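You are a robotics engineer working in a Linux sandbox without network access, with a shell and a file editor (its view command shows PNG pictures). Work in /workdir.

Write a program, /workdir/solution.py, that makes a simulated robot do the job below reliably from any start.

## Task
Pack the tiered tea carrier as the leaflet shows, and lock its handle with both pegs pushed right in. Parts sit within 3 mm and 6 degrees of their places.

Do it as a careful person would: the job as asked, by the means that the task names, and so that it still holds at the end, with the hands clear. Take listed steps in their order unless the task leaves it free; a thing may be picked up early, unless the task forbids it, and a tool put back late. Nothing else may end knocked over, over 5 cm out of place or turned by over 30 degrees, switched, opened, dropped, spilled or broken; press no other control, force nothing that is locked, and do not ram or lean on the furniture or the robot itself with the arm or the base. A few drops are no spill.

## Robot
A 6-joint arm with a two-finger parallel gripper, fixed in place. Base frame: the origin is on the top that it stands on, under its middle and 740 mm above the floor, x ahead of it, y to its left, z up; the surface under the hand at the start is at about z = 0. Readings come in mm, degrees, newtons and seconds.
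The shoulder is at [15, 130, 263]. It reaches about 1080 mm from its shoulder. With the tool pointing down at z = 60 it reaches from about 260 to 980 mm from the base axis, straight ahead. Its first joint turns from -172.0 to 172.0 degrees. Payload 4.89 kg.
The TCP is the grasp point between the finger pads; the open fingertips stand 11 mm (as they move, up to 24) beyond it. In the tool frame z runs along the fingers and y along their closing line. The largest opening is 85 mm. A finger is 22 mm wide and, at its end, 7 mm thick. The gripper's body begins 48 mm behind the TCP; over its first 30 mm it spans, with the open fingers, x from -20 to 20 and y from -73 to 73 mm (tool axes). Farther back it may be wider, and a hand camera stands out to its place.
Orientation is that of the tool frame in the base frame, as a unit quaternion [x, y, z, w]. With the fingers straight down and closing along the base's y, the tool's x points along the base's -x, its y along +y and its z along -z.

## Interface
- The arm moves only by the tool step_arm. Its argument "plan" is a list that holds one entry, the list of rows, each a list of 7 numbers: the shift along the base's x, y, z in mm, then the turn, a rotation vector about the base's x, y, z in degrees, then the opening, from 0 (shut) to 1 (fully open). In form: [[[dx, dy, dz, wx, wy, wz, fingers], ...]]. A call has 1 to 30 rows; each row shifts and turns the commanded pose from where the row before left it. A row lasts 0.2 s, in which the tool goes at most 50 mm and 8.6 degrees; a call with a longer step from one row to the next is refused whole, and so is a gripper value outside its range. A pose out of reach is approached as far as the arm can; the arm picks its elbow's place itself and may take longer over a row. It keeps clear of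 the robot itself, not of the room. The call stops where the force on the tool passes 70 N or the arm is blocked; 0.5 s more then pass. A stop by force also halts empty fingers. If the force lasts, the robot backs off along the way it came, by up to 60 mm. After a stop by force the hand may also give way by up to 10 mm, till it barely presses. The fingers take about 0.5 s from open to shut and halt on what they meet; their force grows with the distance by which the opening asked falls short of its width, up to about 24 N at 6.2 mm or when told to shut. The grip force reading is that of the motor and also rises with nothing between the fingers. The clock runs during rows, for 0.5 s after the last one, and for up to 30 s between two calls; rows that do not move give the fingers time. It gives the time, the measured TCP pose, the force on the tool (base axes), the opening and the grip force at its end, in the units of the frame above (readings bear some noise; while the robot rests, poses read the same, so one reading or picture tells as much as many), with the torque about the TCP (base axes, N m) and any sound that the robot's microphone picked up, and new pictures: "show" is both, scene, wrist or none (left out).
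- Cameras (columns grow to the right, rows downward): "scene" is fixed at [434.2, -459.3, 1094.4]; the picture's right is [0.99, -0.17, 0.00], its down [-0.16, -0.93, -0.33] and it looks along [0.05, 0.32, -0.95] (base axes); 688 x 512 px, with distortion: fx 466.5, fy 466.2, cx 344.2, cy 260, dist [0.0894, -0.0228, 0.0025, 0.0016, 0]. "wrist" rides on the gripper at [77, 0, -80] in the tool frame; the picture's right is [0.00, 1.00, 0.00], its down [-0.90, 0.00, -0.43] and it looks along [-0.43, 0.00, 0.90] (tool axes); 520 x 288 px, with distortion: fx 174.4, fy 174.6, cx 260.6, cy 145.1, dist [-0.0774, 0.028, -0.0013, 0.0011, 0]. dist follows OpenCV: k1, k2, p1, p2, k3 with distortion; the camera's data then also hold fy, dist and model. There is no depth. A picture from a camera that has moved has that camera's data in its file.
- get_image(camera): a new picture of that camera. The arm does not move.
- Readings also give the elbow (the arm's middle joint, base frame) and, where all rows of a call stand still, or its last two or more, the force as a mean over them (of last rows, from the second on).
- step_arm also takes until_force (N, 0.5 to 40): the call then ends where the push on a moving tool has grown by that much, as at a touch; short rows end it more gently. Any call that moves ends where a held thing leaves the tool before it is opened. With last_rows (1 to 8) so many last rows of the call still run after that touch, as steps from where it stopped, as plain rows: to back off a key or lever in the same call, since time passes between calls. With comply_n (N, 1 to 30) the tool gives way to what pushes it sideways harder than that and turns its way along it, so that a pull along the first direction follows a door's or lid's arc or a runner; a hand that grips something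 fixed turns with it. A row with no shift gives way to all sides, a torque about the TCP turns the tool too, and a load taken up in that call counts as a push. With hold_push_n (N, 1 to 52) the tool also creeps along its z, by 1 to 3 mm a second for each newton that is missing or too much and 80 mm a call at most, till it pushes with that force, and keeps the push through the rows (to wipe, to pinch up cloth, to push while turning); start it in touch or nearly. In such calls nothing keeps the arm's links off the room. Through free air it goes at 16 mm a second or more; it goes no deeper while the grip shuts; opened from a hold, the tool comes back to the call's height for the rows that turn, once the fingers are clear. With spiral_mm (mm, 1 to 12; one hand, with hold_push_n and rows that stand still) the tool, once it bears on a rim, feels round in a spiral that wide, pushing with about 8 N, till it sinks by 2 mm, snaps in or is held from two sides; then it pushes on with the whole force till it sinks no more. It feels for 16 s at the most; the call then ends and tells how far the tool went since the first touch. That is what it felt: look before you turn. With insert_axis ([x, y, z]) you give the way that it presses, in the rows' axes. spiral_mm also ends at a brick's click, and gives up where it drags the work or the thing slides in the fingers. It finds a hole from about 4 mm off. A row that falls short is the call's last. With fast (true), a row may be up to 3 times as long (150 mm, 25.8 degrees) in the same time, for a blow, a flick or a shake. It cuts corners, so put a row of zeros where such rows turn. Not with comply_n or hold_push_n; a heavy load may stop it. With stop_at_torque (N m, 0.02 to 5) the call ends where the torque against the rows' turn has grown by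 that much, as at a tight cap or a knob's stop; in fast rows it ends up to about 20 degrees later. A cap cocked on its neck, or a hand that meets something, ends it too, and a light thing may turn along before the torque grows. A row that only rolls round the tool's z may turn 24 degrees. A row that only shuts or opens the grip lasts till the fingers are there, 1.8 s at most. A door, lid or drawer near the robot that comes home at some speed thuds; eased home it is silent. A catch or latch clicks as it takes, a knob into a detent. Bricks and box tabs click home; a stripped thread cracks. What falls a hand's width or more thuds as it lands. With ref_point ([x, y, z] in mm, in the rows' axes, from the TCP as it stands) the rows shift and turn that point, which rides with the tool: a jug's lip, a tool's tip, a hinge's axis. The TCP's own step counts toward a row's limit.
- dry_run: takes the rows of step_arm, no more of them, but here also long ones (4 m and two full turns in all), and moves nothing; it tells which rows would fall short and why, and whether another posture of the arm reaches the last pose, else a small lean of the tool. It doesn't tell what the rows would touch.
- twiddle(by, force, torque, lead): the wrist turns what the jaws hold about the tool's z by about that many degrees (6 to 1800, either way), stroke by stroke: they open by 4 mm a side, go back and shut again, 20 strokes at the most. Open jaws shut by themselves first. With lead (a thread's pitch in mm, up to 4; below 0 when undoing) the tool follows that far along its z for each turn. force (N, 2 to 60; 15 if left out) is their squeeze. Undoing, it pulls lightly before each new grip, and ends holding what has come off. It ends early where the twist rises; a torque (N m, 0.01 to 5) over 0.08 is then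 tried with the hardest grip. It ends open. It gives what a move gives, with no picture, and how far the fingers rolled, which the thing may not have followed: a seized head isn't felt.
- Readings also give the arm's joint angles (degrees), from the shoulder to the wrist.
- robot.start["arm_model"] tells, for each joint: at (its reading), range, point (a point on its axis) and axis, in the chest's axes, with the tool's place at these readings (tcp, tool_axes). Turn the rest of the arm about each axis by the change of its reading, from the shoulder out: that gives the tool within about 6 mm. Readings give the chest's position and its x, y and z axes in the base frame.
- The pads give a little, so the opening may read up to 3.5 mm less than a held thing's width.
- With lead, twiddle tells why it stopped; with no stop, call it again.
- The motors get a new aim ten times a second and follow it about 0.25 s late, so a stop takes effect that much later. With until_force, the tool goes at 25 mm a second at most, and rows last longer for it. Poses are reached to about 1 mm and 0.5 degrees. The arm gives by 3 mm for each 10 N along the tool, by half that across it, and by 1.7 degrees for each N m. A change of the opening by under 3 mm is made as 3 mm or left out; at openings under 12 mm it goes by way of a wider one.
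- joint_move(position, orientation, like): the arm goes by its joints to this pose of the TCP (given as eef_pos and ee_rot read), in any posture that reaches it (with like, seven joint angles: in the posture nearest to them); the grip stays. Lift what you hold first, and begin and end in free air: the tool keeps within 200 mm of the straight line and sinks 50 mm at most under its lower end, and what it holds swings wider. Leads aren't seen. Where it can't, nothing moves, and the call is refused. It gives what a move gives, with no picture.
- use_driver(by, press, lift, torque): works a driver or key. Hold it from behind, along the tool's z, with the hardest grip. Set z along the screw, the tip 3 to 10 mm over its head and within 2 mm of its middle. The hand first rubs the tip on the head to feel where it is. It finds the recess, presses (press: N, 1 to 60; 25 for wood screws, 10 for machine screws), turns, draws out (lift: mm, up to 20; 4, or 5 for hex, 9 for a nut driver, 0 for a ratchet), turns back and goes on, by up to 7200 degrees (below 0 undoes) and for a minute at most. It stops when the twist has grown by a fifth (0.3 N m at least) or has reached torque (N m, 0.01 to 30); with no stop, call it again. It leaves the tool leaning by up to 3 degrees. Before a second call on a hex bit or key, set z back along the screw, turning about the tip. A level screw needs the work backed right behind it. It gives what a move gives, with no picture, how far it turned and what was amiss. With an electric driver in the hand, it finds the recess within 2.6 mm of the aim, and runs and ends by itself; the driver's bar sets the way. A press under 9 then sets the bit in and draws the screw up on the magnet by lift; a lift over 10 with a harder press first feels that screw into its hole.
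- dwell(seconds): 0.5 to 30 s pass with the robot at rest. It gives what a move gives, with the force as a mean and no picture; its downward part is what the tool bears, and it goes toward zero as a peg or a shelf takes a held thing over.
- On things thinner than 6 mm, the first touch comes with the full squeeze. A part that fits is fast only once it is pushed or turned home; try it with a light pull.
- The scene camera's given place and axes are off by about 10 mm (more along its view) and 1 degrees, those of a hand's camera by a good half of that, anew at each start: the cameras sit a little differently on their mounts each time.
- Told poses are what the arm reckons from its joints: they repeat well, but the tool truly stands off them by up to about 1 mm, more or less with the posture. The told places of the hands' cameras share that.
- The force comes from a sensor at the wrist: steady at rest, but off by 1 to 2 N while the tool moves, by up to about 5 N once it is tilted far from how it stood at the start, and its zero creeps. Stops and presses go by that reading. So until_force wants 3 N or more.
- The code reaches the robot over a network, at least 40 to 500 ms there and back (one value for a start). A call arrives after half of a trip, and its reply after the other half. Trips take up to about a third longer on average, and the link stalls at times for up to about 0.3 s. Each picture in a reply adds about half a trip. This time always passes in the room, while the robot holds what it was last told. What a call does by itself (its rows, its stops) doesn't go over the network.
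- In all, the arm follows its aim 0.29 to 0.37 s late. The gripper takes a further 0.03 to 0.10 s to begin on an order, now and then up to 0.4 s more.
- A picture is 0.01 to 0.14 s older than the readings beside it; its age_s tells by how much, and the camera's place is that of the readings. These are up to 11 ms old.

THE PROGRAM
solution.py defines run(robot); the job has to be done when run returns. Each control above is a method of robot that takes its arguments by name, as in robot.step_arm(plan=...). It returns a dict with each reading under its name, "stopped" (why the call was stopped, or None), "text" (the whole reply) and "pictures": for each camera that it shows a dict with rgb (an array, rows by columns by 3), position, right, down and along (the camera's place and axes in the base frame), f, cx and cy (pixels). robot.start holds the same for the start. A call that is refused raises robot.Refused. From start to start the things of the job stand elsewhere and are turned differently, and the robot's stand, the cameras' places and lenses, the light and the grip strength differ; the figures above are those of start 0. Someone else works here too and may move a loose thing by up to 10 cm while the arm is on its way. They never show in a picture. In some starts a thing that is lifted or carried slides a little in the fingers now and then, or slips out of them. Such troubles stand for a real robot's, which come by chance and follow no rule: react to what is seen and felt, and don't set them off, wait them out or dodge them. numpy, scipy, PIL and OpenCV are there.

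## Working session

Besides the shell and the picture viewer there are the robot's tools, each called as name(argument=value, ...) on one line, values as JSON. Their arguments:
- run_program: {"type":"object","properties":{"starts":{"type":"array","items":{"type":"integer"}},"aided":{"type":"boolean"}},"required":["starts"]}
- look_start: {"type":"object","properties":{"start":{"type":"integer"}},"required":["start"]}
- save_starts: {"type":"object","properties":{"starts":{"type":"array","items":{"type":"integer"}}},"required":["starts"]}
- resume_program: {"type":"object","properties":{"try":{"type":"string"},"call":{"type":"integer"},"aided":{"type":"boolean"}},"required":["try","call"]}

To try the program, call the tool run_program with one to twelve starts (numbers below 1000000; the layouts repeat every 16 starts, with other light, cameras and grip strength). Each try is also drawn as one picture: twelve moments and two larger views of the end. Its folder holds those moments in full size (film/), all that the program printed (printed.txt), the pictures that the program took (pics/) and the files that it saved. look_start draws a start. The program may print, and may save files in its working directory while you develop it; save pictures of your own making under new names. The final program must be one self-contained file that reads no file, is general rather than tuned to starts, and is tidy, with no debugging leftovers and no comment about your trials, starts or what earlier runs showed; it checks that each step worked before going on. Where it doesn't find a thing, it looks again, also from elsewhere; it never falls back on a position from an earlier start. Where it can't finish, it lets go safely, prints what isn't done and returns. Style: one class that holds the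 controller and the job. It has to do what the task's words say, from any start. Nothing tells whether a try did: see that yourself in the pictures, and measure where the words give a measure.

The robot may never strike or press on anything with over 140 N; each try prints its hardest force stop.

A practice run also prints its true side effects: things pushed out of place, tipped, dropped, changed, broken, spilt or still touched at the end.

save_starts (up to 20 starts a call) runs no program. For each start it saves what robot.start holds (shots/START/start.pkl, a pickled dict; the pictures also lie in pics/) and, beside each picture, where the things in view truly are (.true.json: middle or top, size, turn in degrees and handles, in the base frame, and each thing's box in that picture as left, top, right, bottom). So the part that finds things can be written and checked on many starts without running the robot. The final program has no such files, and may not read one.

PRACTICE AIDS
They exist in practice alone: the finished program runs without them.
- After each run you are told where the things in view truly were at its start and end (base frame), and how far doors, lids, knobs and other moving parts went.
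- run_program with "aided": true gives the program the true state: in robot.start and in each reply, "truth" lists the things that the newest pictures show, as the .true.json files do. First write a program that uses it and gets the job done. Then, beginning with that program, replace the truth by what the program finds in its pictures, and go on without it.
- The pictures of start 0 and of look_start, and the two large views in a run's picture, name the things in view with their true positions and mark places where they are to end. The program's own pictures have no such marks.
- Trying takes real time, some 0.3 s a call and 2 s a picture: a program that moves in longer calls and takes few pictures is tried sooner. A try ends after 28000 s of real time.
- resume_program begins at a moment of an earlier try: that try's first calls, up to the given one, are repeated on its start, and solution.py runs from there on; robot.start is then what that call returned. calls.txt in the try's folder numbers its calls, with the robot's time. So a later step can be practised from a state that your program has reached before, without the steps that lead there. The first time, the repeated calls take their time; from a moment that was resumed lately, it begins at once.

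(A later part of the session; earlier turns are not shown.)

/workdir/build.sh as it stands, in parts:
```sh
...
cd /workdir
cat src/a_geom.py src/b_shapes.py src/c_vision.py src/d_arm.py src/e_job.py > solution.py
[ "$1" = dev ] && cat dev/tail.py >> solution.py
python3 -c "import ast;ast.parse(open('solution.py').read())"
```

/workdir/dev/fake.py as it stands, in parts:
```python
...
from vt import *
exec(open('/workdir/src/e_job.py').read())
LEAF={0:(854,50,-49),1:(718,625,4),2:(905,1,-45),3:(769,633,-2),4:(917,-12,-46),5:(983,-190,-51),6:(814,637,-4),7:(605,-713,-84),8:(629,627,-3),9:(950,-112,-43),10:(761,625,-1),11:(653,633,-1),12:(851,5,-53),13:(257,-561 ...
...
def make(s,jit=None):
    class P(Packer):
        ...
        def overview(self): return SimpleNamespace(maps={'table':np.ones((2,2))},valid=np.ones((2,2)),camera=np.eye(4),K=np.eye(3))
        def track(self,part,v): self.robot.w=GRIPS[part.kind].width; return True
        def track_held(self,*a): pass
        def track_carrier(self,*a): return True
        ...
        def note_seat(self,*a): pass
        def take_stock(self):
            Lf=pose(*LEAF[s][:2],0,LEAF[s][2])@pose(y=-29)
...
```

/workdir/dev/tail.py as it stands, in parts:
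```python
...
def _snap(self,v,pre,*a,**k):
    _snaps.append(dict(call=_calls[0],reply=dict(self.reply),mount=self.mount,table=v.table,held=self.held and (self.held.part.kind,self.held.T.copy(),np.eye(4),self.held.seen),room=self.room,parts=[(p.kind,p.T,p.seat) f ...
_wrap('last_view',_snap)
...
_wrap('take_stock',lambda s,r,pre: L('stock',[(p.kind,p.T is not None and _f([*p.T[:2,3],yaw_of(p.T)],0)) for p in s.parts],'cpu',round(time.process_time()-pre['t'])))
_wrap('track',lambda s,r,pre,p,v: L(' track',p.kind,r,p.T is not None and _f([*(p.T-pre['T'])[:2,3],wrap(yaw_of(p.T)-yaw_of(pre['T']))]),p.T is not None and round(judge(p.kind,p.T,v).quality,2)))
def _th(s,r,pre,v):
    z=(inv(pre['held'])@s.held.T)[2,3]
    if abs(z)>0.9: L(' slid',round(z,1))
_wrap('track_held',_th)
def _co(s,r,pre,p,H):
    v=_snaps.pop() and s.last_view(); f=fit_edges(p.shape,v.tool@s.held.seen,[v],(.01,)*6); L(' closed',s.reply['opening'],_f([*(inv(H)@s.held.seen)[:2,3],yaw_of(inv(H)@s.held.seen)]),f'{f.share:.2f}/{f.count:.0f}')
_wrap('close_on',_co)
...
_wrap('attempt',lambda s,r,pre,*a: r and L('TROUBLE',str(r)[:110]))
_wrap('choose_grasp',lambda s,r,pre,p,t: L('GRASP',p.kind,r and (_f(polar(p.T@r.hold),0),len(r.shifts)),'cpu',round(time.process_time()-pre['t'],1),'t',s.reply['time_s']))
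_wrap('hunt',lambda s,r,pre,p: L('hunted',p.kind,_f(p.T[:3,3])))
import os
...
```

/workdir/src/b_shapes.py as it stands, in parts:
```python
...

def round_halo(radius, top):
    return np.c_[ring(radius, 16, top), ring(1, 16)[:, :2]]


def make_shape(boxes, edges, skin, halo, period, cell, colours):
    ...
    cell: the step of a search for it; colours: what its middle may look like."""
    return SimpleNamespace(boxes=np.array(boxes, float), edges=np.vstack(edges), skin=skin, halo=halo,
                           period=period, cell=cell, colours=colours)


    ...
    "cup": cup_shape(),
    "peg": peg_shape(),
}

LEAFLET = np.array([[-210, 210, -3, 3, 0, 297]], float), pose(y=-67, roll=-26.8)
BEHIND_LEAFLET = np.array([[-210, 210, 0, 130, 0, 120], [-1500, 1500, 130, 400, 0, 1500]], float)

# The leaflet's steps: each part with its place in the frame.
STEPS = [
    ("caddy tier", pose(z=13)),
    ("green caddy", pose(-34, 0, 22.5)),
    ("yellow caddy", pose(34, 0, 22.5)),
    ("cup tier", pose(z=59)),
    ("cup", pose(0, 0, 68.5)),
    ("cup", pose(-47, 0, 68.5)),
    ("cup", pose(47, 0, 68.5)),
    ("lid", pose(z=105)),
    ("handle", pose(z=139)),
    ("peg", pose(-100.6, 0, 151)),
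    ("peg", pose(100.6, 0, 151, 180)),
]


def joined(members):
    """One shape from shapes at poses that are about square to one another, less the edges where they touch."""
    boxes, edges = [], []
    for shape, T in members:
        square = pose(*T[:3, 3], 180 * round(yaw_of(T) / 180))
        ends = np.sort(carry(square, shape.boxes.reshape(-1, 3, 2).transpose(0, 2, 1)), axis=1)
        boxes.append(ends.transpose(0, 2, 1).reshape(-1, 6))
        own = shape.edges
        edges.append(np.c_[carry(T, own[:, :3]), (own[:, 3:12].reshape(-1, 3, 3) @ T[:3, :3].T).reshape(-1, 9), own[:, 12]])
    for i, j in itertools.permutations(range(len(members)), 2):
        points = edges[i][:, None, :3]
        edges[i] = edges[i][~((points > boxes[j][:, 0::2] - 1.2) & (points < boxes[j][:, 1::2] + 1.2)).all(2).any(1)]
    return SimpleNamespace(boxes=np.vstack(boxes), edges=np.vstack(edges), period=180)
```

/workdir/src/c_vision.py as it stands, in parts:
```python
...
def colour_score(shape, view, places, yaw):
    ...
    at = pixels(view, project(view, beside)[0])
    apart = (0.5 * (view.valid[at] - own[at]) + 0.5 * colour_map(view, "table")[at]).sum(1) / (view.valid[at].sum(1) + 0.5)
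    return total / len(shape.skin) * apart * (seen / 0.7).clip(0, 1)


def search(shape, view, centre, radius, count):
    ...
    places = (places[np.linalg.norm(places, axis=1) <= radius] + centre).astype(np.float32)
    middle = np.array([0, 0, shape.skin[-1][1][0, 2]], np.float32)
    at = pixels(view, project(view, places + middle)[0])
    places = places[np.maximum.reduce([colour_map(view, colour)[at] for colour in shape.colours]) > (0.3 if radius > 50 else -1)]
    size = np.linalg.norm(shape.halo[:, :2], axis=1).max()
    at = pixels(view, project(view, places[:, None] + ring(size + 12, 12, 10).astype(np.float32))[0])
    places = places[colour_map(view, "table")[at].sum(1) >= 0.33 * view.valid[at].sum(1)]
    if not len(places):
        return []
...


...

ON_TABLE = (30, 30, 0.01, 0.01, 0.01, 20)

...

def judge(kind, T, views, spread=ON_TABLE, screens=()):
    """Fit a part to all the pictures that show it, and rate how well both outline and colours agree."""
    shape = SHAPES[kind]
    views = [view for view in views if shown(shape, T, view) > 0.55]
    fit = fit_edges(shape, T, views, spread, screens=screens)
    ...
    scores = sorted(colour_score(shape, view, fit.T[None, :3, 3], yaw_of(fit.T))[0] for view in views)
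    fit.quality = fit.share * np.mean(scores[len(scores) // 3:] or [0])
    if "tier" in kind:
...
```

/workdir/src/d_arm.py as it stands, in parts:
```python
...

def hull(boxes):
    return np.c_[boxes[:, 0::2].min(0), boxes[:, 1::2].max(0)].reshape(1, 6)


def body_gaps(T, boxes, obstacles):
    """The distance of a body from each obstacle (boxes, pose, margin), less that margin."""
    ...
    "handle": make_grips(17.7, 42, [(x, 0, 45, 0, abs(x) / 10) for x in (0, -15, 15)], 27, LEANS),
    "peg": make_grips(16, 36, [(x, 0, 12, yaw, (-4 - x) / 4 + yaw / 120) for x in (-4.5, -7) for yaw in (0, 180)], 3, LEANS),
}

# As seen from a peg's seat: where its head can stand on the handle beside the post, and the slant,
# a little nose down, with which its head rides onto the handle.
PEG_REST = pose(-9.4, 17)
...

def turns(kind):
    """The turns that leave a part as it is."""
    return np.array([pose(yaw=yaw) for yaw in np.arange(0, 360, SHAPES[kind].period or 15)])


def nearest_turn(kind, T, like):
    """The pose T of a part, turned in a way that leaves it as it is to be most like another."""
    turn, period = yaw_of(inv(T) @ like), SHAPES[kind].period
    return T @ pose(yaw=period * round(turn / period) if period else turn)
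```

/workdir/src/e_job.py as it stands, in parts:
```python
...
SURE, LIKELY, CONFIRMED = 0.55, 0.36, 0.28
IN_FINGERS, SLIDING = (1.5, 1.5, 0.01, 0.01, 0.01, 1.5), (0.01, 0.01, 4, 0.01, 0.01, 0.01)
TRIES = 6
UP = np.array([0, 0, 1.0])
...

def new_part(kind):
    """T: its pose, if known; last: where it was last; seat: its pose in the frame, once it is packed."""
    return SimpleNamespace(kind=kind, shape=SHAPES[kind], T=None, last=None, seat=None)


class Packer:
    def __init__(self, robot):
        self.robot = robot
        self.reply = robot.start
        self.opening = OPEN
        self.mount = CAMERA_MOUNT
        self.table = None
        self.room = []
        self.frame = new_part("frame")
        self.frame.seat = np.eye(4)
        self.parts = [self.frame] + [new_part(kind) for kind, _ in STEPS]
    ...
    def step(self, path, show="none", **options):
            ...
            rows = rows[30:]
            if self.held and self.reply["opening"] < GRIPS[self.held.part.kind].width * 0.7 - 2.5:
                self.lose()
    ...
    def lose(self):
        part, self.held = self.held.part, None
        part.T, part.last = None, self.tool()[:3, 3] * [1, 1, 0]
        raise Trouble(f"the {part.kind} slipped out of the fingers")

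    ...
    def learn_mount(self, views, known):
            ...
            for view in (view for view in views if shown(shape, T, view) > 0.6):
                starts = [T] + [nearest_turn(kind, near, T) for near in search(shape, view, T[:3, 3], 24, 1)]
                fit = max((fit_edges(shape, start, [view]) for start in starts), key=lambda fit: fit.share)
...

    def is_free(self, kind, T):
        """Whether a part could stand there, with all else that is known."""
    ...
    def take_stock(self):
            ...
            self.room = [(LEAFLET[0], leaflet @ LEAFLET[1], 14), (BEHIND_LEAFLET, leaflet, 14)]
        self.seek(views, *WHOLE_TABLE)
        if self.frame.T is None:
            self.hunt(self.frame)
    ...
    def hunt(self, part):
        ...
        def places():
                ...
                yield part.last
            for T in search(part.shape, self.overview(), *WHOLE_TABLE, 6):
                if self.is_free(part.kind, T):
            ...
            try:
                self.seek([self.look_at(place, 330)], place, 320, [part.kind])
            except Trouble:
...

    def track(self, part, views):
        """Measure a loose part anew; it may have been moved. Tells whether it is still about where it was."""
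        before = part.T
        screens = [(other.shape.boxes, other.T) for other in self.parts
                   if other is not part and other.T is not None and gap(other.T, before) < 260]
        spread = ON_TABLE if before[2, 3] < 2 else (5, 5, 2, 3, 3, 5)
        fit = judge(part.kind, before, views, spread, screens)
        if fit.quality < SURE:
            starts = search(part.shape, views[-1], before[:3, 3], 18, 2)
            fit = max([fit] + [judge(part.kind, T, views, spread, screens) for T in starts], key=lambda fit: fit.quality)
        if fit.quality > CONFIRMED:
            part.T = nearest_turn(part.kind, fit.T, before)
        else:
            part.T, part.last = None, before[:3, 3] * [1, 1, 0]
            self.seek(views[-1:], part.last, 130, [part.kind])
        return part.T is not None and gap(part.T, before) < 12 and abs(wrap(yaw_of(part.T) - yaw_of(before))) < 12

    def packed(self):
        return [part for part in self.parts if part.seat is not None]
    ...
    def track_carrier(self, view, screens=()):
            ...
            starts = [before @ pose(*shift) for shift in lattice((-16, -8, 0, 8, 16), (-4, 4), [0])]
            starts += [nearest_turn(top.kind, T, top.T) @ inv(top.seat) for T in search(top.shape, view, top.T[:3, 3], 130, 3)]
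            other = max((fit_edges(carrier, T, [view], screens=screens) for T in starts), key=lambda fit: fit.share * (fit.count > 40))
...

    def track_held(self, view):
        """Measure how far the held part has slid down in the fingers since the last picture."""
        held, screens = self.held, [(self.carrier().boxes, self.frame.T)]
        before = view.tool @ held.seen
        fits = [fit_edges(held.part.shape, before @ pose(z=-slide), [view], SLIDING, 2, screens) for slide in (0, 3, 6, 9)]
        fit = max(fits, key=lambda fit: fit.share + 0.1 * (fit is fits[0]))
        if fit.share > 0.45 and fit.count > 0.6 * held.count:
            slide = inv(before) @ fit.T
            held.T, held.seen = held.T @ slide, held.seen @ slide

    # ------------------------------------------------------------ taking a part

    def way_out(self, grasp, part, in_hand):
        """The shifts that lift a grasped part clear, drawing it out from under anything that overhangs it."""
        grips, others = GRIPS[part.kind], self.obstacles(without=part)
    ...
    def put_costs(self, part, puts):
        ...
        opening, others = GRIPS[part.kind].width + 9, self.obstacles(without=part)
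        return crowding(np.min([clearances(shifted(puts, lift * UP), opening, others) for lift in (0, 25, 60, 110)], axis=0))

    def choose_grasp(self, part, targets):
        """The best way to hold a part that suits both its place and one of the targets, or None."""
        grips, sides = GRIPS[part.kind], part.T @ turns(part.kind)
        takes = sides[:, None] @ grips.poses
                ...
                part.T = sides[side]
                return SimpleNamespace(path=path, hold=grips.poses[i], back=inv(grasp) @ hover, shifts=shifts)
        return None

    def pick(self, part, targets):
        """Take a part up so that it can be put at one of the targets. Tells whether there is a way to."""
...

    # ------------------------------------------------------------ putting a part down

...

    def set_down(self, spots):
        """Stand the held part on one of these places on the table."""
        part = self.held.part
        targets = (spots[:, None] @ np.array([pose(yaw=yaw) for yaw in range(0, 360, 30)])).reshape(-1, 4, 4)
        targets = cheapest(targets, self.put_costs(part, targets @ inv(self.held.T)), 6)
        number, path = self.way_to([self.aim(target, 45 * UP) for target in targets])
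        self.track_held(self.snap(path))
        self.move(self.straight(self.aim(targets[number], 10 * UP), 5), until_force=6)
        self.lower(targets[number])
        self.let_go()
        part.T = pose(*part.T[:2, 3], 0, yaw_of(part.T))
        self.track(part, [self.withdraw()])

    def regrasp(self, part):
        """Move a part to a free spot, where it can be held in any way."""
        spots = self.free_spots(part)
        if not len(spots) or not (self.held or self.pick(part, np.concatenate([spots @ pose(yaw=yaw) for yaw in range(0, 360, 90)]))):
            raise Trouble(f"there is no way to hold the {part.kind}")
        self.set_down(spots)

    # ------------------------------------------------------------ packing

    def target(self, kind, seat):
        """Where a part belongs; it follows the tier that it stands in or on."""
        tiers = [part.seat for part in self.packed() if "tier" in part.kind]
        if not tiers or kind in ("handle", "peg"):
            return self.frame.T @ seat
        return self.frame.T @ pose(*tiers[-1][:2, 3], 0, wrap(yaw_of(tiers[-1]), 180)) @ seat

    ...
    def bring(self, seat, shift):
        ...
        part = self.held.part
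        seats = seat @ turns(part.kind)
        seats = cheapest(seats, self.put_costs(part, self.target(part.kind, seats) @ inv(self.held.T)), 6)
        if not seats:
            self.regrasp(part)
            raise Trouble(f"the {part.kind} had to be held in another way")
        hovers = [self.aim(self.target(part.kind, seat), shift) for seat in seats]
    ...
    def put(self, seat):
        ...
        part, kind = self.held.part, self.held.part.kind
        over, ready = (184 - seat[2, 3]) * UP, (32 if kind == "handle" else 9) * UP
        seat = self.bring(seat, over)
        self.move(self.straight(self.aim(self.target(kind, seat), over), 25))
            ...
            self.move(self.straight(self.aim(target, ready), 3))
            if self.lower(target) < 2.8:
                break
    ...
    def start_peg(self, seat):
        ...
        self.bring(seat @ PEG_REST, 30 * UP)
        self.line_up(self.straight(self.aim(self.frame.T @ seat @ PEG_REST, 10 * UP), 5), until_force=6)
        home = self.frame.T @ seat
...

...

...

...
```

```bash
cd /workdir/runs && cp ../solution.py /workdir/dev/sol_014.py; for s in 3 4 5 6 7 8 10 11 13 14 15 17; do echo "== $s: $(grep -E "TROUBLE|stop:|slid|SET DOWN|track .* False|dry:|hunted" 014_start$s/log.txt | sed -E 's/ +/ /g; s/TROUBLE the/T:/' | cut -c1-125 | uniq -f1 | head -9 | tr '\n' '|')"; done; echo; grep -h closed 014_start*/log.txt | awk '{print $NF}' | sort | head -8 | tr '\n' ' '; echo; for s in 4 10 15; do awk '/GRASP peg/{p=1} p' 014_start$s/log.txt | grep -E " at |PEG" | sed -E 's/\[[0-9]+\] +//' | tr '\n' '|'; echo; done
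```

```text
== 3: [47] slid -2.7|[65] slid -5.2|[145] slid -1.1|[167] T: lid doesn't go down into its place|[173] T: arm was stopped (stopped in row 15: the force on the tool changed by as much as was asked; the commanded p|[183] SET DOWN|[192] slid -4.3|[222] slid -1.1|[243] stop: stopped in row 6: the held thing left the tool; the commanded pose is [] (0.4 0.5 -0.1) 0.0|
== 4: [29] slid 0.9|[116] slid 1.8|[129] T: fingers didn't close on the cup|
== 5: [113] slid -1.1|[124] hunted cup (940.5 -426.7 -0.0)|[133] slid 2.3|[135] slid -1.8|[148] slid -1.0|
== 6: [44] track green caddy False False False|[46] hunted green caddy (124.8 262.8 -0.0)|[57] slid -4.2|[59] T: green caddy finds nothing to rest on|[80] slid -5.6|[94] stop: stopped in row 6: the held thing left the tool; the commanded pose is [] (-0.1 0.0 -1.3) 0.0|[94] T: cup tier slipped out of the fingers|[102] hunted cup tier (278.7 215.3 0.0)|[142] slid 3.1|
== 7: [30] slid 1.0|[97] T:re is no clear way|[134] slid 0.9|
== 8: [58] track yellow caddy False (78.5 -7.8 90.0) 0.16|[150] slid -1.5|[163] stop: stopped in row 6: the held thing left the tool; the commanded pose is [] (0.5 -0.2 -0.4) 0.0|[163] T: handle slipped out of the fingers|[168] hunted handle (385.3 76.3 -0.0)|[176] slid -4.3|
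== 10: 
== 11: 
== 13: [93] track cup False (-85.9 41.2 -75.0) 0.23|[186] slid 1.4|
== 14: 
== 15: [66] slid -3.3|[86] slid -3.7|[99] slid 1.7|[101] slid -1.5|[161] stop: stopped in row 6: the held thing left the tool; the commanded pose is [] (0.0 0.4 -1.1) 0.0|[161] T: handle slipped out of the fingers|[166] hunted handle (427.5 39.2 -0.0)|[189] slid -3.2|[221] slid 1.0|
== 17: [29] slid 1.3|[83] stop: stopped in row 16: the held thing left the tool; the commanded pose is [('heard', 'thud')] (-0.2 3.3 -0.5) 0.0|[83] T: cup tier slipped out of the fingers|[91] hunted cup tier (315.0 462.8 0.0)|[99] slid 0.9|[103] slid -5.0|[192] T: fingers didn't close on the peg|

0.32/17 0.32/26 0.33/40 0.35/38 0.37/63 0.39/14 0.39/24 0.39/42 
at (-0.3 0.5 -0.1) F (-0.4 -0.2 1.4) stop|at (-13.8 -0.1 1.2) F (-0.9 -2.1 0.4) |PEG 12.7|PEG -0.0|at (-0.1 0.0 0.0) F (-0.4 0.5 1.3) stop|at (-15.3 -0.5 0.6) F (-0.8 1.1 0.9) |PEG 14.6|PEG 0.2|
at (-0.7 -0.4 0.2) F (0.8 -0.3 1.3) stop|at (-13.2 -0.0 0.8) F (-0.6 0.5 0.9) |PEG 13.1|PEG 1.2|PEG 1.1|PEG 0.2|at (-0.1 0.0 1.2) F (0.6 0.9 0.5) stop|at (-14.1 0.6 0.6) F (0.2 0.4 0.2) |PEG 14.2|PEG 0.6|
at (0.2 0.2 1.6) F (0.7 0.3 1.2) stop|at (-14.0 0.9 0.6) F (0.9 -0.5 -0.2) |PEG 14.2|PEG 1.3|PEG 0.6|at (0.1 -0.1 2.0) F (0.7 0.1 0.8) stop|at (-14.0 -0.4 0.7) F (0.4 1.0 -0.4) |PEG 14.7|PEG 0.4|
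```

```bash
cd /workdir/runs && f(){ sed -n "/^\[$2\]/,/^\[$3\]/p" 014_start$1/log.txt | cut -c1-100 | sed -E 's/ +/ /g; s/cpu.*//' | head -$4 | tr '\n' '|'; echo; echo; }; grep -A14 -m1 "GRASP lid" 014_start3/log.txt | cut -c1-90| sed -E 's/ +/ /g' | tr '\n' '|'; echo; echo; grep -B9 -A6 "finds nothing" 014_start6/log.txt | cut -c1-90| sed -E 's/ +/ /g' | tr '\n' '|'; echo; echo; grep -B3 -A3 "no clear way" 014_start7/log.txt | cut -c1-90| tr '\n' '|'; echo; grep -B3 -A2 "peg slipped" 014_start{3,6}/log.txt | cut -c20-130; cd ../dev;  export OMP_NUM_THREADS=1; python3 sv.py 014_start4 zo 127 129 135 137; cp ../v/a.png ../v/b.png; python3 sv.py 014_start17 zo 190 192 198 200;  cp ../v/a.png ../v/c.png; python3 sv.py 014_start3 zo 143 145 147 165; python3 -c "
import cv2,numpy as np
cv2.imwrite('/workdir/v/a.png',cv2.resize(np.vstack([cv2.imread(f'/workdir/v/{x}.png') for x in 'bca']),None,fx=.75,fy=.75,interpolation=cv2.INTER_AREA))"
```

```text
[137] GRASP lid ('(26 935 40 52 -8 0)', 1) cpu 0.1 t 391.3|[138] track lid True (0.3 -0.6 -0.2) 0.75|[139] track lid True (-0.1 -0.1 -0.2) 0.73|[141] closed 20.2 (0.0 0.4 0.0) 0.70/62|[145] slid -1.1|[145] carrier (0.1 -0.4 -0.0)(0.0 -0.0 0.1) True 0.76/49|[147] carrier (0.3 -0.0 0.2)(0.0 0.0 0.1) True 0.78/99|[149] at (-0.1 0.7 6.8) F (0.1 0.8 1.1) stop|[150] carrier (0.3 -0.2 0.1)(-0.0 0.0 -0.1) True 0.89/100|[152] at (-1.0 -0.3 6.5) F (0.5 -0.2 0.9) stop|[153] carrier (0.9 0.1 0.2)(-0.0 0.0 0.1) True 0.91/98|[155] at (-0.1 -0.2 6.5) F (-0.3 0.3 0.7) stop|[156] carrier (-0.2 0.0 -0.2)(0.0 0.0 -0.0) True 0.88/100|[158] at (0.2 -0.5 6.5) F (0.0 -0.6 1.3) stop|[159] carrier (-0.2 0.0 -0.1)(-0.0 0.0 0.1) True 0.88/99|

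[44] track green caddy False False False|[46] hunted green caddy (124.8 262.8 -0.0)|[47] GRASP green caddy ('(76 273 35 -80 -16 -0)', 1) cpu 0.2 t 154.0|[48] track green caddy True (-0.8 0.6 0.0) 0.64|[49] track green caddy True (0.5 -0.1 0.0) 0.7|[51] closed 48.0 (0.1 0.2 -0.0) 0.39/14|[54] carrier (-0.4 0.2 0.0)(-0.0 -0.0 0.1) True 0.87/53|[57] slid -4.2|[57] carrier (-0.1 0.4 -0.1)(0.0 -0.0 0.1) True 0.84/67|[59] TROUBLE the green caddy finds nothing to rest on|[63] carrier (0.2 0.1 0.0)(-0.0 0.0 -0.0) True 0.83/52|[66] carrier (-0.6 -0.2 0.0)(0.0 -0.0 -0.1) True 0.59/71|[68] at (-0.5 0.7 -5.3) F (0.6 0.7 0.3) stop|[71] carrier (0.5 0.0 0.1)(-0.0 -0.0 0.0) True 0.84/78|[71] SEAT green caddy (0.2 0.4 -0.8)(-0.2 -0.6 -0.0) 0.94|[72] GRASP yellow caddy ('(89 376 33 -20 0 -0)', 1) cpu 0.2 t 216.1|

[93]  track cup True (1.1 0.7 0.0) 0.74|[94]  track cup True (-0.2 -0.2 -0.0) 0.5|[96]  closed 39.4 (-0.3 -0.3 0.0) 0.60/41|[97] TROUBLE there is no clear way|[101]  carrier (0.3 0.1 0.0)(-0.0 0.0 0.0) True 0.95/168|[103]  carrier (0.2 -0.3 0.3)(-0.0 -0.0 -0.1) True 0.84/134|[105]  at (-0.2 -0.4 -2.0) F (-0.5 -0.2 1.6) stop|
[240]  track peg True (-0.1 -0.0 0.2) 0.67
[242]  closed 15.8 (0.1 -0.1 -0.2) 0.53/25
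[243]   stop: stopped in row 6: the held thing left the tool; the commanded pose is  [] (0.4 0.5 -0.1) 0.0
[243] TROUBLE the peg slipped out of the fingers
[248] hunted peg (813.7 223.4 -0.0)
[249] GRASP peg ('(17 787 27 -80 -0 0)', 1) cpu 0.0 t 651.4

[251]  track peg True (0.1 -0.0 -0.2) 0.76
[253]  closed 15.8 (0.3 -0.0 -0.3) 0.50/26
[256]   stop: stopped in row 21: the held thing left the tool; the commanded pose is [('heard', 'thud')] (0.2 0
[256] TROUBLE the peg slipped out of the fingers
[261] hunted peg (716.0 429.5 0.0)
[262] GRASP peg ('(34 784 27 -60 -0 0)', 1) cpu 0.1 t 677.0

[225]  track peg True (0.3 -0.1 0.7) 0.63
[227]  closed 16.0 (-0.2 -0.4 -0.2) 0.39/24
[230]   stop: stopped in row 21: the held thing left the tool; the commanded pose is [] (0.2 0.5 -0.2) 0.0
[230] TROUBLE the peg slipped out of the fingers
[247] hunted peg (609.4 383.7 0.0)
[248] GRASP peg ('(35 670 28 -55 8 -0)', 1) cpu 0.1 t 655.5
```

View /workdir/v/a.png

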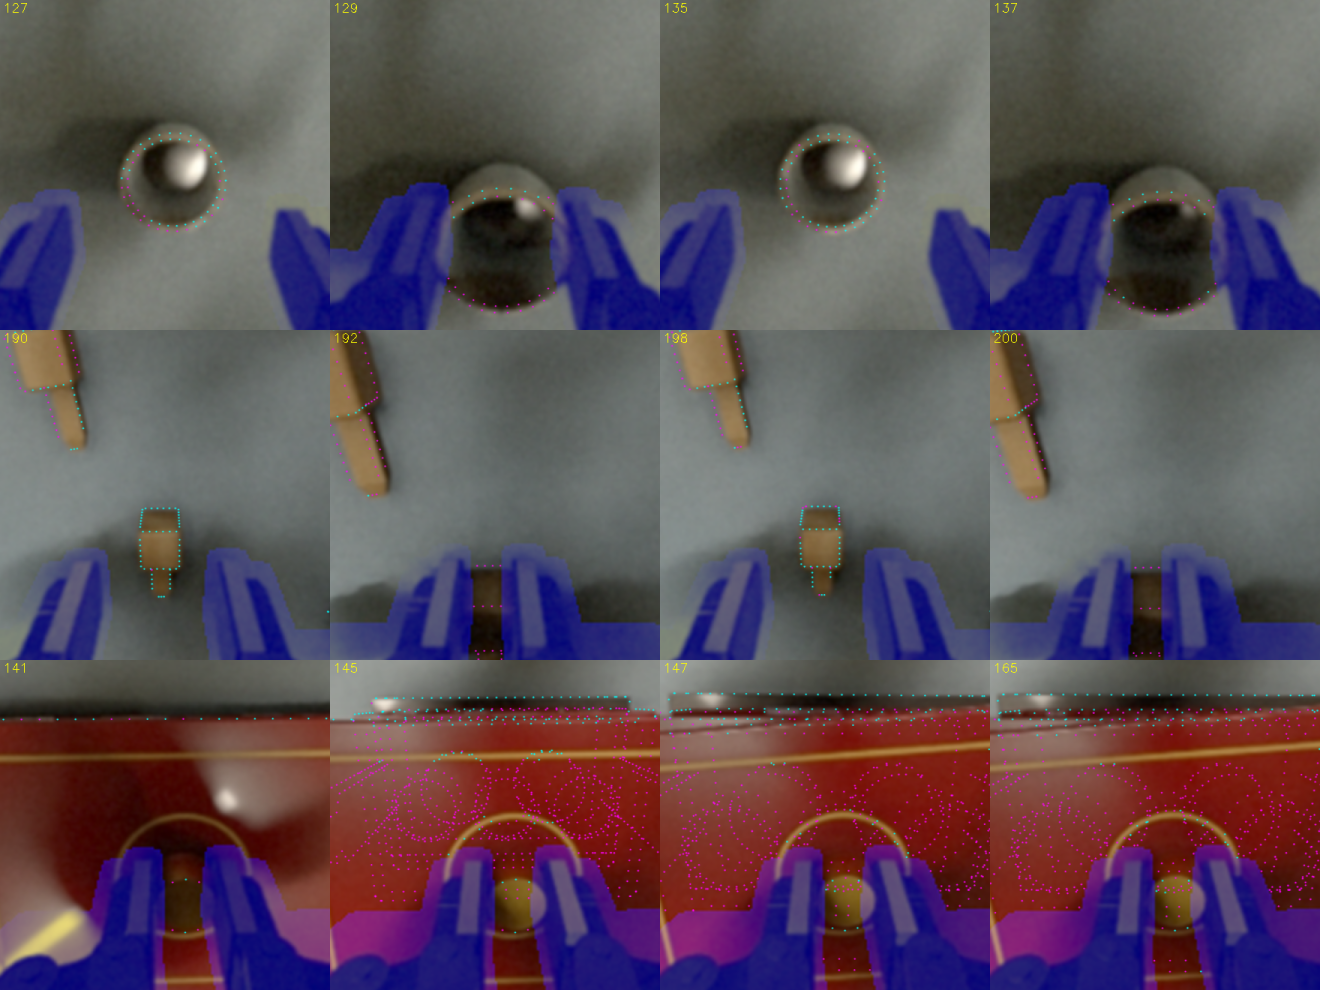

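```bash
cd /workdir/dev && export OMP_NUM_THREADS=1 && python3 - <<'E'
from sv import *
def tr(run,name,a,b):
    last=None
    for s in load(run):
        if a<=s['call']<=b:
            t=[(t['centre'],t['yaw'],t['tilt']) for t in s['reply']['truth'] if name in t['name'] and not (name=='peg' and t['centre'][2]==161)]
            if t and t!=last: print(run[4:],s['call'],'tcp',np.round(s['reply']['eef_pos']),t); last=t
tr('014_start3','lid',141,150); tr('014_start3','peg',240,268); tr('014_start6','peg',225,255); tr('014_start17','cup tier',78,92); tr('014_start8','handle',160,170)
E
python3 sv.py 014_start3 zo 261 263 264 270; cp ../v/a.png ../v/b.png; python3 sv.py 014_start6 zo 235 247 249 250; python3 -c "
import cv2,numpy as np
cv2.imwrite('/workdir/v/a.png',cv2.resize(np.vstack([cv2.imread(f'/workdir/v/{x}.png') for x in 'ba']),None,fx=.75,fy=.75,interpolation=cv2.INTER_AREA))"
```

```text
start3 141 tcp [899. 410.  40.] [([902.0, 413.0, 16.0], 142.0, 0)]
start3 145 tcp [485. 306. 224.] [([483.0, 304.0, 199.0], -46.0, 0)]
start3 147 tcp [484. 306. 157.] [([483.0, 304.0, 130.0], -42.0, 0)]
start3 150 tcp [484. 307. 156.] [([482.0, 305.0, 129.0], -42.0, 0)]
start3 240 tcp [810. 247.  68.] [([813.0, 231.0, 10.0], 99.0, 0)]
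start3 242 tcp [810. 247.  26.] [([813.0, 231.0, 10.0], 100.0, 0)]
start3 248 tcp [801. 299. 236.] [([816.0, 212.0, 10.0], 99.0, 0)]
start3 261 tcp [628. 555. 236.] [([719.0, 424.0, 22.0], 152.0, 90)]
start6 225 tcp [787. 223.  69.] [([786.0, 241.0, 10.0], -86.0, 0)]
start6 227 tcp [787. 223.  27.] [([785.0, 241.0, 10.0], -87.0, 0)]
start6 235 tcp [715. 368. 236.] [([609.0, 380.0, 22.0], -21.0, 90)]
start17 78 tcp [205. 219.  81.] [([157.0, 185.0, 26.0], -25.0, 0)]
start17 88 tcp [407. 524. 235.] [([314.0, 462.0, 26.0], -26.0, 0)]
start8 160 tcp [396.  75.  93.] [([391.0, 74.0, 26.0], 12.0, 0)]
start8 162 tcp [391.  74.  52.] [([391.0, 73.0, 26.0], 12.0, 0)]
start8 168 tcp [443.  85. 236.] [([386.0, 77.0, 26.0], 12.0, 0)]
```

View /workdir/v/a.png

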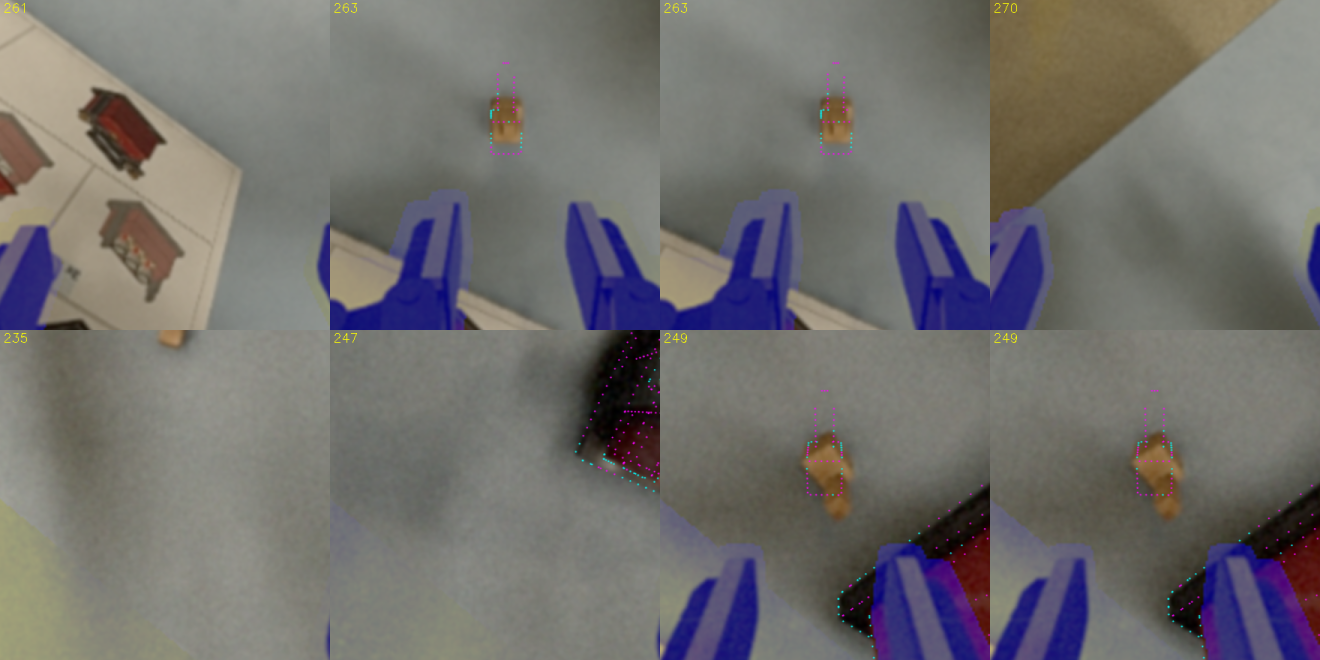

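```bash
cd /workdir && cat > dev/ed.py <<'E'
def edit(p, pairs):
    s=open(p).read()
    for a,b in pairs:
        assert s.count(a)==1,(p,s.count(a),a[:70])
        s=s.replace(a,b)
    open(p,'w').write(s)
def between(p,start,end,new):
    s=open(p).read(); i=s.index(start); j=s.index(end,i) if end else len(s)
    open(p,'w').write(s[:i]+new+s[j:])
G,B,V,A,J,T=['/workdir/'+x for x in ('src/a_geom.py','src/b_shapes.py','src/c_vision.py','src/d_arm.py','src/e_job.py','dev/tail.py')]
E
cp -r src dev/src_014; python3 - <<'E'
exec(open('/workdir/dev/ed.py').read())
edit(B,[('''    return SimpleNamespace(boxes=np.array(boxes, float), edges=np.vstack(edges), skin=skin, halo=halo,
                           period=period, cell=cell, colours=colours)
''','''    return SimpleNamespace(boxes=np.array(boxes, float), edges=np.vstack(edges), skin=skin, halo=halo,
                           period=period, cell=cell, colours=colours, height=skin[-1][1][0, 2])
'''),
('''def round_halo(''','''def moved_boxes(boxes, T):
    points = np.array([carry(T, corners(box)) for box in boxes])
    return np.stack([points.min(1), points.max(1)], 2).reshape(-1, 6)


def moved_edges(edges, T):
    return np.c_[carry(T, edges[:, :3]), (edges[:, 3:12].reshape(-1, 3, 3) @ T[:3, :3].T).reshape(-1, 9), edges[:, 12]]


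def hull(boxes):
    return np.c_[boxes[:, 0::2].min(0), boxes[:, 1::2].max(0)].reshape(1, 6)


def round_halo('''),
('''    "peg": peg_shape(),
}
''','''    "peg": peg_shape(),
}
KINDS = list(SHAPES)

# The heights at which something that falls may come to rest on a part.
TOPS = {"frame": (15,), "caddy tier": (14, 49), "cup tier": (14, 49), "lid": (13,)}

# How a small part may lie after a fall. Each lie comes from an earlier one by a turn about z and a tip backwards
# about y. The height of the part's middle is given for both, and its width along y.
LIES = {
    "peg on end": ("peg", 0, 90, 10, 9, 16),
    "peg upside down": ("peg on end", 0, 90, 9, 10, 16),
    "peg on its left side": ("peg on end", 90, 90, 9, 8, 20),
    "peg on its right side": ("peg on end", -90, 90, 9, 8, 20),
    "cup on its side": ("cup", 0, 82, 22, 18.5, 39),
    "cup upside down": ("cup on its side", 0, 98, 18.5, 11, 39),
}


def tip_over(lie):
    """The pose that the frame of the earlier lie has in this one."""
    _, turn, tip, before, after, _ = LIES[lie]
    return pose(z=after, pitch=-tip) @ pose(z=-before, yaw=turn)


def lying_shape(lie):
    shape, T = SHAPES[LIES[lie][0]], tip_over(lie)
    boxes = moved_boxes(shape.boxes, T)
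    x0, x1, _, b, _, top = hull(boxes)[0]
    skin = [(colour, carry(T, points)) for colour, points in shape.skin]
    lying = make_shape(boxes, [moved_edges(shape.edges, T)], skin, box_halo(x0, x1, b, top, 5, 9), 360, shape.cell, shape.colours)
    lying.height = LIES[lie][4]
    return lying


for _lie in LIES:
    SHAPES[_lie] = lying_shape(_lie)
'''),
('''        square = pose(*T[:3, 3], 180 * round(yaw_of(T) / 180))
        ends = np.sort(carry(square, shape.boxes.reshape(-1, 3, 2).transpose(0, 2, 1)), axis=1)
        boxes.append(ends.transpose(0, 2, 1).reshape(-1, 6))
        own = shape.edges
        edges.append(np.c_[carry(T, own[:, :3]), (own[:, 3:12].reshape(-1, 3, 3) @ T[:3, :3].T).reshape(-1, 9), own[:, 12]])
''','''        boxes.append(moved_boxes(shape.boxes, pose(*T[:3, 3], 180 * round(yaw_of(T) / 180))))
        edges.append(moved_edges(shape.edges, T))
''')])
edit(A,[('''def hull(boxes):
    return np.c_[boxes[:, 0::2].min(0), boxes[:, 1::2].max(0)].reshape(1, 6)


''',''),
('''for yaw in (0, 180)], 3, LEANS),
}
''','''for yaw in (0, 180)], 3, LEANS),
}
GRIPS.update({lie: make_grips(width, width + 24, [(0, 0, height, 0, 0), (0, 0, height, 180, 2)], max(3, height - 12), LEANS + (-48, 48, -56))
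              for lie, (*_, height, width) in LIES.items()})
'''),
('''def turns(kind):
    """The turns that leave a part as it is."""
    return np.array([pose(yaw=yaw) for yaw in np.arange(0, 360, SHAPES[kind].period or 15)])


def nearest_turn(kind, T, like):
    """The pose T of a part, turned in a way that leaves it as it is to be most like another."""
    turn, period = yaw_of(inv(T) @ like), SHAPES[kind].period
    return T @ pose(yaw=period * round(turn / period) if period else turn)''','''def turns(period):
    """The turns that leave a part with this period as it is."""
    return np.array([pose(yaw=yaw) for yaw in np.arange(0, 360, period or 15)])


def nearest_turn(period, T, like):
    """The pose T of a part, turned in a way that leaves it as it is to be most like another."""
    turn = yaw_of(inv(T) @ like)
    return T @ pose(yaw=period * round(turn / period) if period else turn)''')])
edit(V,[('''    apart = (0.5 * (view.valid[at] - own[at]) + 0.5 * colour_map(view, "table")[at]).sum(1) / (view.valid[at].sum(1) + 0.5)
''','''    other = view.valid[at] - own[at]
    apart = np.where(places[..., 2] < 2, (other + colour_map(view, "table")[at]) / 2, other).sum(1) / (view.valid[at].sum(1) + 0.5)
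'''),
('''    middle = np.array([0, 0, shape.skin[-1][1][0, 2]], np.float32)
    at = pixels(view, project(view, places + middle)[0])
''','''    at = pixels(view, project(view, places + np.float32([0, 0, shape.height]))[0])
'''),
('''    places = places[colour_map(view, "table")[at].sum(1) >= 0.33 * view.valid[at].sum(1)]
''','''    places = places[(colour_map(view, "table")[at].sum(1) >= 0.33 * view.valid[at].sum(1)) | (centre[2] > 2)]
'''),
("ON_TABLE = (30, 30, 0.01, 0.01, 0.01, 20)","ON_TABLE, PERCHED = (30, 30, 0.01, 0.01, 0.01, 20), (5, 5, 2, 3, 3, 5)"),
('''def judge(kind, T, views, spread=ON_TABLE, screens=()):''','''def judge(kind, T, views, screens=()):'''),
('''    shape = SHAPES[kind]
    views = [view for''','''    shape, spread = SHAPES[kind], ON_TABLE if T[2, 3] < 2 else PERCHED
    views = [view for'''),
("    fit.quality = fit.share * np.mean(scores[len(scores) // 3:] or [0])","    fit.kind, fit.quality = kind, fit.share * np.mean(scores[len(scores) // 3:] or [0])"),
])
s=open(J).read()
s=s.replace("GRIPS[part.kind]","GRIPS[part.lie]").replace("GRIPS[self.held.part.kind]","GRIPS[self.held.part.lie]")
open(J,'w').write(s)
between(J,'def new_part(','class Packer','''def new_part(kind):
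    """lie: how it lies, which is its kind while it is upright; T: its pose, if known; last: where it was last;
    seat: its pose in the frame, once it is packed."""
    return SimpleNamespace(kind=kind, lie=kind, shape=SHAPES[kind], T=None, last=None, fallen=False, seat=None)


def lay(part, lie, T):
    part.lie, part.shape, part.T = lie, SHAPES[lie], T


def lies(part):
    return [part.kind] + [lie for lie in LIES if part.fallen and lie.startswith(part.kind + " ")]


''')
edit(J,[("(0.01, 0.01, 4, 0.01, 0.01, 0.01)\nTRIES = 6","(0.01, 0.01, 4, 0.01, 0.01, 3)\nTRIES = 8"),
("        part.T, part.last = None, self.tool()[:3, 3] * [1, 1, 0]\n","        part.T, part.last, part.fallen = None, self.tool()[:3, 3] * [1, 1, 0], True\n"),
("                part.T, part.last = None, part.T[:3, 3] * [1, 1, 0]\n","                part.T, part.last, part.fallen = None, part.T[:3, 3] * [1, 1, 0], True\n"),
("nearest_turn(kind, near, T)","nearest_turn(180, near, T)"),("nearest_turn(top.kind, T, top.T)","nearest_turn(180, T, top.T)"),
("part.T @ turns(part.kind)","part.T @ turns(part.shape.period)"),("seat @ turns(part.kind)","seat @ turns(part.shape.period)"),
])
between(J,'    def is_free(','    def take_stock(','''    def is_free(self, lie, T):
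        """Whether a part could lie there, with all else that is known."""
        others = [(boxes, place, 0) for boxes, place, _ in self.obstacles()] + [(PLATE, np.eye(4), 0)]
        boxes = SHAPES[lie].boxes
        return body_gaps(T[None], boxes if lie == "frame" else hull(boxes), others).min() > -6

    def rate(self, part, lie, T, views):
        """Judge a guess at how a part lies, minding what its neighbours hide."""
        return judge(lie, T, views, [(other.shape.boxes, other.T) for other in self.parts
                                     if other is not part and other.T is not None and gap(other.T, T) < 260])

    def seek(self, parts, views, centre, radius):
        """Look for parts that are alike. One that has fallen may lie in any way, also on another part."""
        areas, fits = [(centre, radius)], []
        if parts[0].fallen:
            areas += [(other.T[:3, 3] + top * UP, 90) for other in self.parts for top in TOPS.get(other.kind, ())
                      if other.T is not None and gap(other.T, pose(*centre)) < radius]
        for view in [*views, None]:
            for lie, area in itertools.product(lies(parts[0]), areas) if view else ():
                for T in search(SHAPES[lie], view, *area, 4):
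                    if self.is_free(lie, T) and all(gap(T, fit.T) > 8 or fit.kind != lie for fit in fits if fit.quality > LIKELY):
                        fits.append(self.rate(parts[0], lie, T, views))
            for fit in sorted(fits, key=lambda fit: -fit.quality):
                if fit.quality > (SURE if view else LIKELY) and self.is_free(fit.kind, fit.T):
                    lay(parts.pop(), fit.kind, fit.T)
                    if not parts:
                        return

    def seek_all(self, views):
        for kind in KINDS:
            if missing := [part for part in self.parts if part.kind == kind and part.T is None]:
                self.seek(missing, views, *WHOLE_TABLE)

''')
s=open(J).read()
s=s.replace("        self.seek(views, *WHOLE_TABLE)\n","        self.seek_all(views)\n")
s=s.replace("self.seek([self.look_at(place, 330)], place, 320, [part.kind])","self.seek([part], [self.look_at(place, 330)], place, 320)")
s=s.replace("search(part.shape, self.overview(), *WHOLE_TABLE, 6)","search(SHAPES[part.kind], self.overview(), *WHOLE_TABLE, 6)")
open(J,'w').write(s)
between(J,'    def track(self','    def packed(','''    def track(self, part, views):
        """Measure a loose part anew; it may have been moved. Tells whether it still lies about as it did."""
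        before, lie = part.T, part.lie
        fits = [self.rate(part, lie, before, views)]
        if fits[0].quality < SURE or part.fallen:
            fits += [self.rate(part, other, T, views) for other in lies(part) for T in search(SHAPES[other], views[-1], before[:3, 3], 18, 2)]
        fit = max(fits, key=lambda fit: fit.quality)
        if fit.quality > CONFIRMED:
            lay(part, fit.kind, nearest_turn(fit.shape.period, fit.T, before))
        else:
            part.T, part.last = None, before[:3, 3] * [1, 1, 0]
            self.seek([part], views[-1:], part.last, 130)
        return part.T is not None and part.lie == lie and gap(part.T, before) < 12 and abs(wrap(yaw_of(part.T) - yaw_of(before))) < 12

''')
between(J,'    def track_held(','    # ------------------------------------------------------------ taking','''    def track_held(self, view):
        """Measure how a big held part has slid down or turned in the fingers. A small one is only felt."""
        held, screens = self.held, [(self.carrier().boxes, self.frame.T)]
        if held.seen is None:
            return
        before = view.tool @ held.seen
        fits = [fit_edges(held.part.shape, before @ pose(z=-slide, yaw=turn), [view], SLIDING, 2.5, screens)
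                for slide in (0, 3, 6) for turn in ((0, -4, 4, -8, 8) if held.part.kind == "lid" else (0,))]
        fit = max(fits, key=lambda fit: fit.share + 0.1 * (fit is fits[0]))
        if fit.share > 0.45:
            slip = inv(before) @ fit.T
            held.T, held.seen = held.T @ slip, held.seen @ slip

''')
edit(J,[("return SimpleNamespace(path=path, hold","return SimpleNamespace(part=part, path=path, hold")])
between(J,'    def pick(','    # ------------------------------------------------------------ putting','''    def pick(self, plan):
        """Take a part up as planned. Tells whether it was there to be taken."""
        part, self.opening = plan.part, GRIPS[plan.part.lie].wide
        views = [self.snap(plan.path)]
        if not self.track(part, views):
            return False
        near = twist(untwist(plan.back) * 42 / np.linalg.norm(plan.back[:3, 3]))
        views.append(self.snap(self.straight(part.T @ plan.hold @ near, 20)))
        if not self.track(part, views):
            self.move(self.straight(views[0].tool, 20))
            return False
        self.move(self.straight(part.T @ plan.hold, 5), until_force=8)
        self.close_on(part, inv(plan.hold))
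        self.move(through([self.tool()] + [shifted(self.tool(), shift) for shift in plan.shifts], 12))
        return True

    def close_on(self, part, in_hand):
        """Shut the fingers, and check by their opening, and for a big part by a picture, that they hold it as meant."""
        big, seen = part.shape.period == 180, None
        self.grip(0, "wrist" if big else "none")
        if abs(self.reply["opening"] - GRIPS[part.lie].width) > 4:
            raise Trouble(f"the fingers didn't close on the {part.kind}")
        if big:
            view = self.last_view()
            fit = fit_edges(part.shape, view.tool @ in_hand, [view], IN_FINGERS, 2.5)
            if fit.share < 0.3:
                raise Trouble(f"the {part.kind} isn't held as meant")
            seen = inv(view.tool) @ fit.T
            in_hand = in_hand @ twist(untwist(inv(in_hand) @ seen) / 2)
        self.held = SimpleNamespace(part=part, origin=part.T, T=in_hand, seen=seen)

    def fetch(self, kind, seat):
        """Get a part into the hand in a way that suits its seat."""
        targets = self.target(kind, seat) @ turns(SHAPES[kind].period)
        for _ in range(TRIES):
            loose = [part for part in self.parts if part.kind == kind and part.seat is None]
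            for part in loose:
                if part.T is None:
                    self.hunt(part)
            loose.sort(key=lambda part: gap(part.T, targets[0]))
            plan = next(filter(None, (self.choose_grasp(part, targets) for part in loose if part.lie == kind)), None)
            if plan is None:
                self.shift(loose[0])
            elif self.pick(plan):
                return
        raise Trouble(f"the {kind} can't be taken up")

''')
between(J,'    def set_down(','    # ------------------------------------------------------------ packing','''    def set_down(self, spots):
        """Stand the held part on one of these places on the table."""
        part = self.held.part
        targets = (spots[:, None] @ turns(30)).reshape(-1, 4, 4)
        targets = cheapest(targets, self.put_costs(part, targets @ inv(self.held.T)), 8)
        number, path = self.way_to([self.aim(target, 45 * UP) for target in targets])
        self.move(path)
        if not self.step(self.straight(self.aim(targets[number], 12 * UP), 5), until_force=6):
            self.lower(targets[number])
        self.let_go()
        part.T = pose(*part.T[:2, 3], 0, yaw_of(part.T))
        self.move(self.straight(self.tool() @ pose(z=-25), 10))
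        self.withdraw()

    def shift(self, part):
        """Move a part to a free spot where it can be held in any way, tipping it back if it has fallen over."""
        spots = self.free_spots(part)
        ways = [(LIES[part.lie][0], tip_over(part.lie))] if part.lie in LIES else []
        for lie, tip in ways + [(part.lie, np.eye(4))] if len(spots) else ():
            if plan := self.choose_grasp(part, (spots[:, None] @ turns(30)).reshape(-1, 4, 4) @ inv(tip)):
                if self.pick(plan):
                    self.held.T = self.held.T @ tip
                    lay(part, lie, part.T @ tip)
                    self.set_down(spots)
                return
        raise Trouble(f"there is no way to hold the {part.kind}")

''')
edit(J,[('''        if not seats:
            self.regrasp(part)
''','''        if not seats:
            self.set_down(self.free_spots(part))
'''),
('''        over, ready = (184 - seat[2, 3]) * UP, (32 if kind == "handle" else 9) * UP
''','''        big = part.shape.period == 180
        over, ready = (184 - seat[2, 3]) * UP, (32 if kind == "handle" else 9 if big else 14) * UP
'''),
("if self.lower(target) < 2.8:","if self.lower(target) < (2.8 if big else 12):"),
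("self.frame.T @ seat @ PEG_REST, 10 * UP)","self.frame.T @ seat @ PEG_REST, 13 * UP)"),
])
between(J,'    def do_step(','    # ------------------------------------------------------------ the whole job','''    def do_step(self, kind, seat):
        """Bring one part of a kind to its seat, going on from wherever an earlier attempt has left it."""
        if self.held and self.held.part.lie != kind:
            self.put_back()
        if not self.held:
            for part in self.parts:
                if part.lie == kind == "peg" and part.T is not None and np.linalg.norm((part.T - self.frame.T @ seat)[:3, 3]) < 25:
                    return self.push_peg(part, seat)
            self.fetch(kind, seat)
        part = self.held.part
        if kind == "peg":
            self.start_peg(seat)
            self.push_peg(part, seat)
        else:
            self.put(seat)

''')
edit(J,[("for lift in (0, 25, 60, 110)], axis=0))","for lift in (0, 25, 60, 110)], axis=0)) if len(puts) else []")])
edit(T,[("""    v=_snaps.pop() and s.last_view();""","""    if s.held.seen is None: return L(' closed',s.reply['opening'])
    v=_snaps.pop() and s.last_view();"""),
("L(' track',p.kind,r,","L(' track',p.lie,r,"),("judge(p.kind,p.T,v)","judge(p.lie,p.T,v)"),("L('GRASP',p.kind","L('GRASP',p.lie"),("L('hunted',p.kind,_f(p.T[:3,3]))","L('hunted',p.lie,_f([*p.T[:3,3],yaw_of(p.T),tilt_of(p.T)],0))"),
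("(self.held.part.kind,self.held.T","(self.held.part.lie,self.held.T"),("parts=[(p.kind,p.T,p.seat)","parts=[(p.lie,p.T,p.seat)"),
("if abs(z)>0.9: L(' slid',round(z,1))","y=yaw_of(inv(pre['held'])@s.held.T)\n    if abs(z)>1.4 or abs(y)>0.7: L(' slid',round(z,1),round(y,1))")])
E
cd dev; export OMP_NUM_THREADS=1 OPENBLAS_NUM_THREADS=1; python3 fake.py 0 7 13 2>&1 | tail; cat > t20.py <<'E'
from sv import *
exec(open('/workdir/src/e_job.py').read())
def packer(s):
    p=Packer(SimpleNamespace(start=s['reply'])); p.room=s['room']
    for q,(k,T,seat) in zip(p.parts,s['parts']): lay(q,k,T); q.seat=seat
    return p
if __name__=='__main__':
  for run,calls,xy in (('014_start3',(248,249,250,261,263,266,270),(719,424)),('014_start6',(235,237,247,249,251),(609,380))):
    S=load(run)
    for s in [s for s in S if s['call'] in calls]:
        p=packer(s); q=[q for q in p.parts if q.kind=='peg' and q.seat is None][0]; q.T=None; q.fallen=True; v=vw(s); t0=time.time()
        c=np.array([*xy,0.]) if s['call']>251 or run[-1]=='6' else np.array([813,223,0.])
        p.seek([q],[v],c,320); 
        best={l:max([round(p.rate(q,l,T,[v]).quality,2) for T in search(SHAPES[l],v,c,18,2)] or [0]) for l in lies(q)}
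        print(run[4:],s['call'],q.T is not None and (q.lie,q.T[:3,3].round().tolist(),round(yaw_of(q.T))),[float(x) for x in best.values()],round(time.time()-t0,1))
E
python3 t20.py
```

```text
0 ok 12 None 286 2
7 ok 12 None 296 4
13 ok 12 None 275 2
start3 248 ('peg', [814.0, 223.0, -0.0], -80) [0.75, 0.32, 0.55, 0.45, 0.33] 0.9
start3 250 ('peg', [814.0, 224.0, -0.0], -81) [0.8, 0.07, 0.65, 0.22, 0.27] 0.7
start3 261 ('peg on end', [719.0, 425.0, -0.0], 119) [0.44, 0.65, 0.38, 0.23, 0.33] 1.4
start3 263 False [0.19, 0.15, 0.11, 0.11, 0.14] 0.4
start3 270 False [0.0, 0.0, 0.0, 0.0, 0.0] 0.1
start6 235 ('peg on end', [607.0, 380.0, -0.0], -17) [0.3, 0.52, 0.19, 0.17, 0.26] 0.8
start6 247 ('peg on end', [500.0, 354.0, 117.0], 174) [0.35, 0.14, 0.18, 0.29, 0.2] 2.5
start6 249 ('peg on end', [611.0, 377.0, -0.0], -110) [0.32, 0.37, 0.25, 0.3, 0.29] 1.2
```

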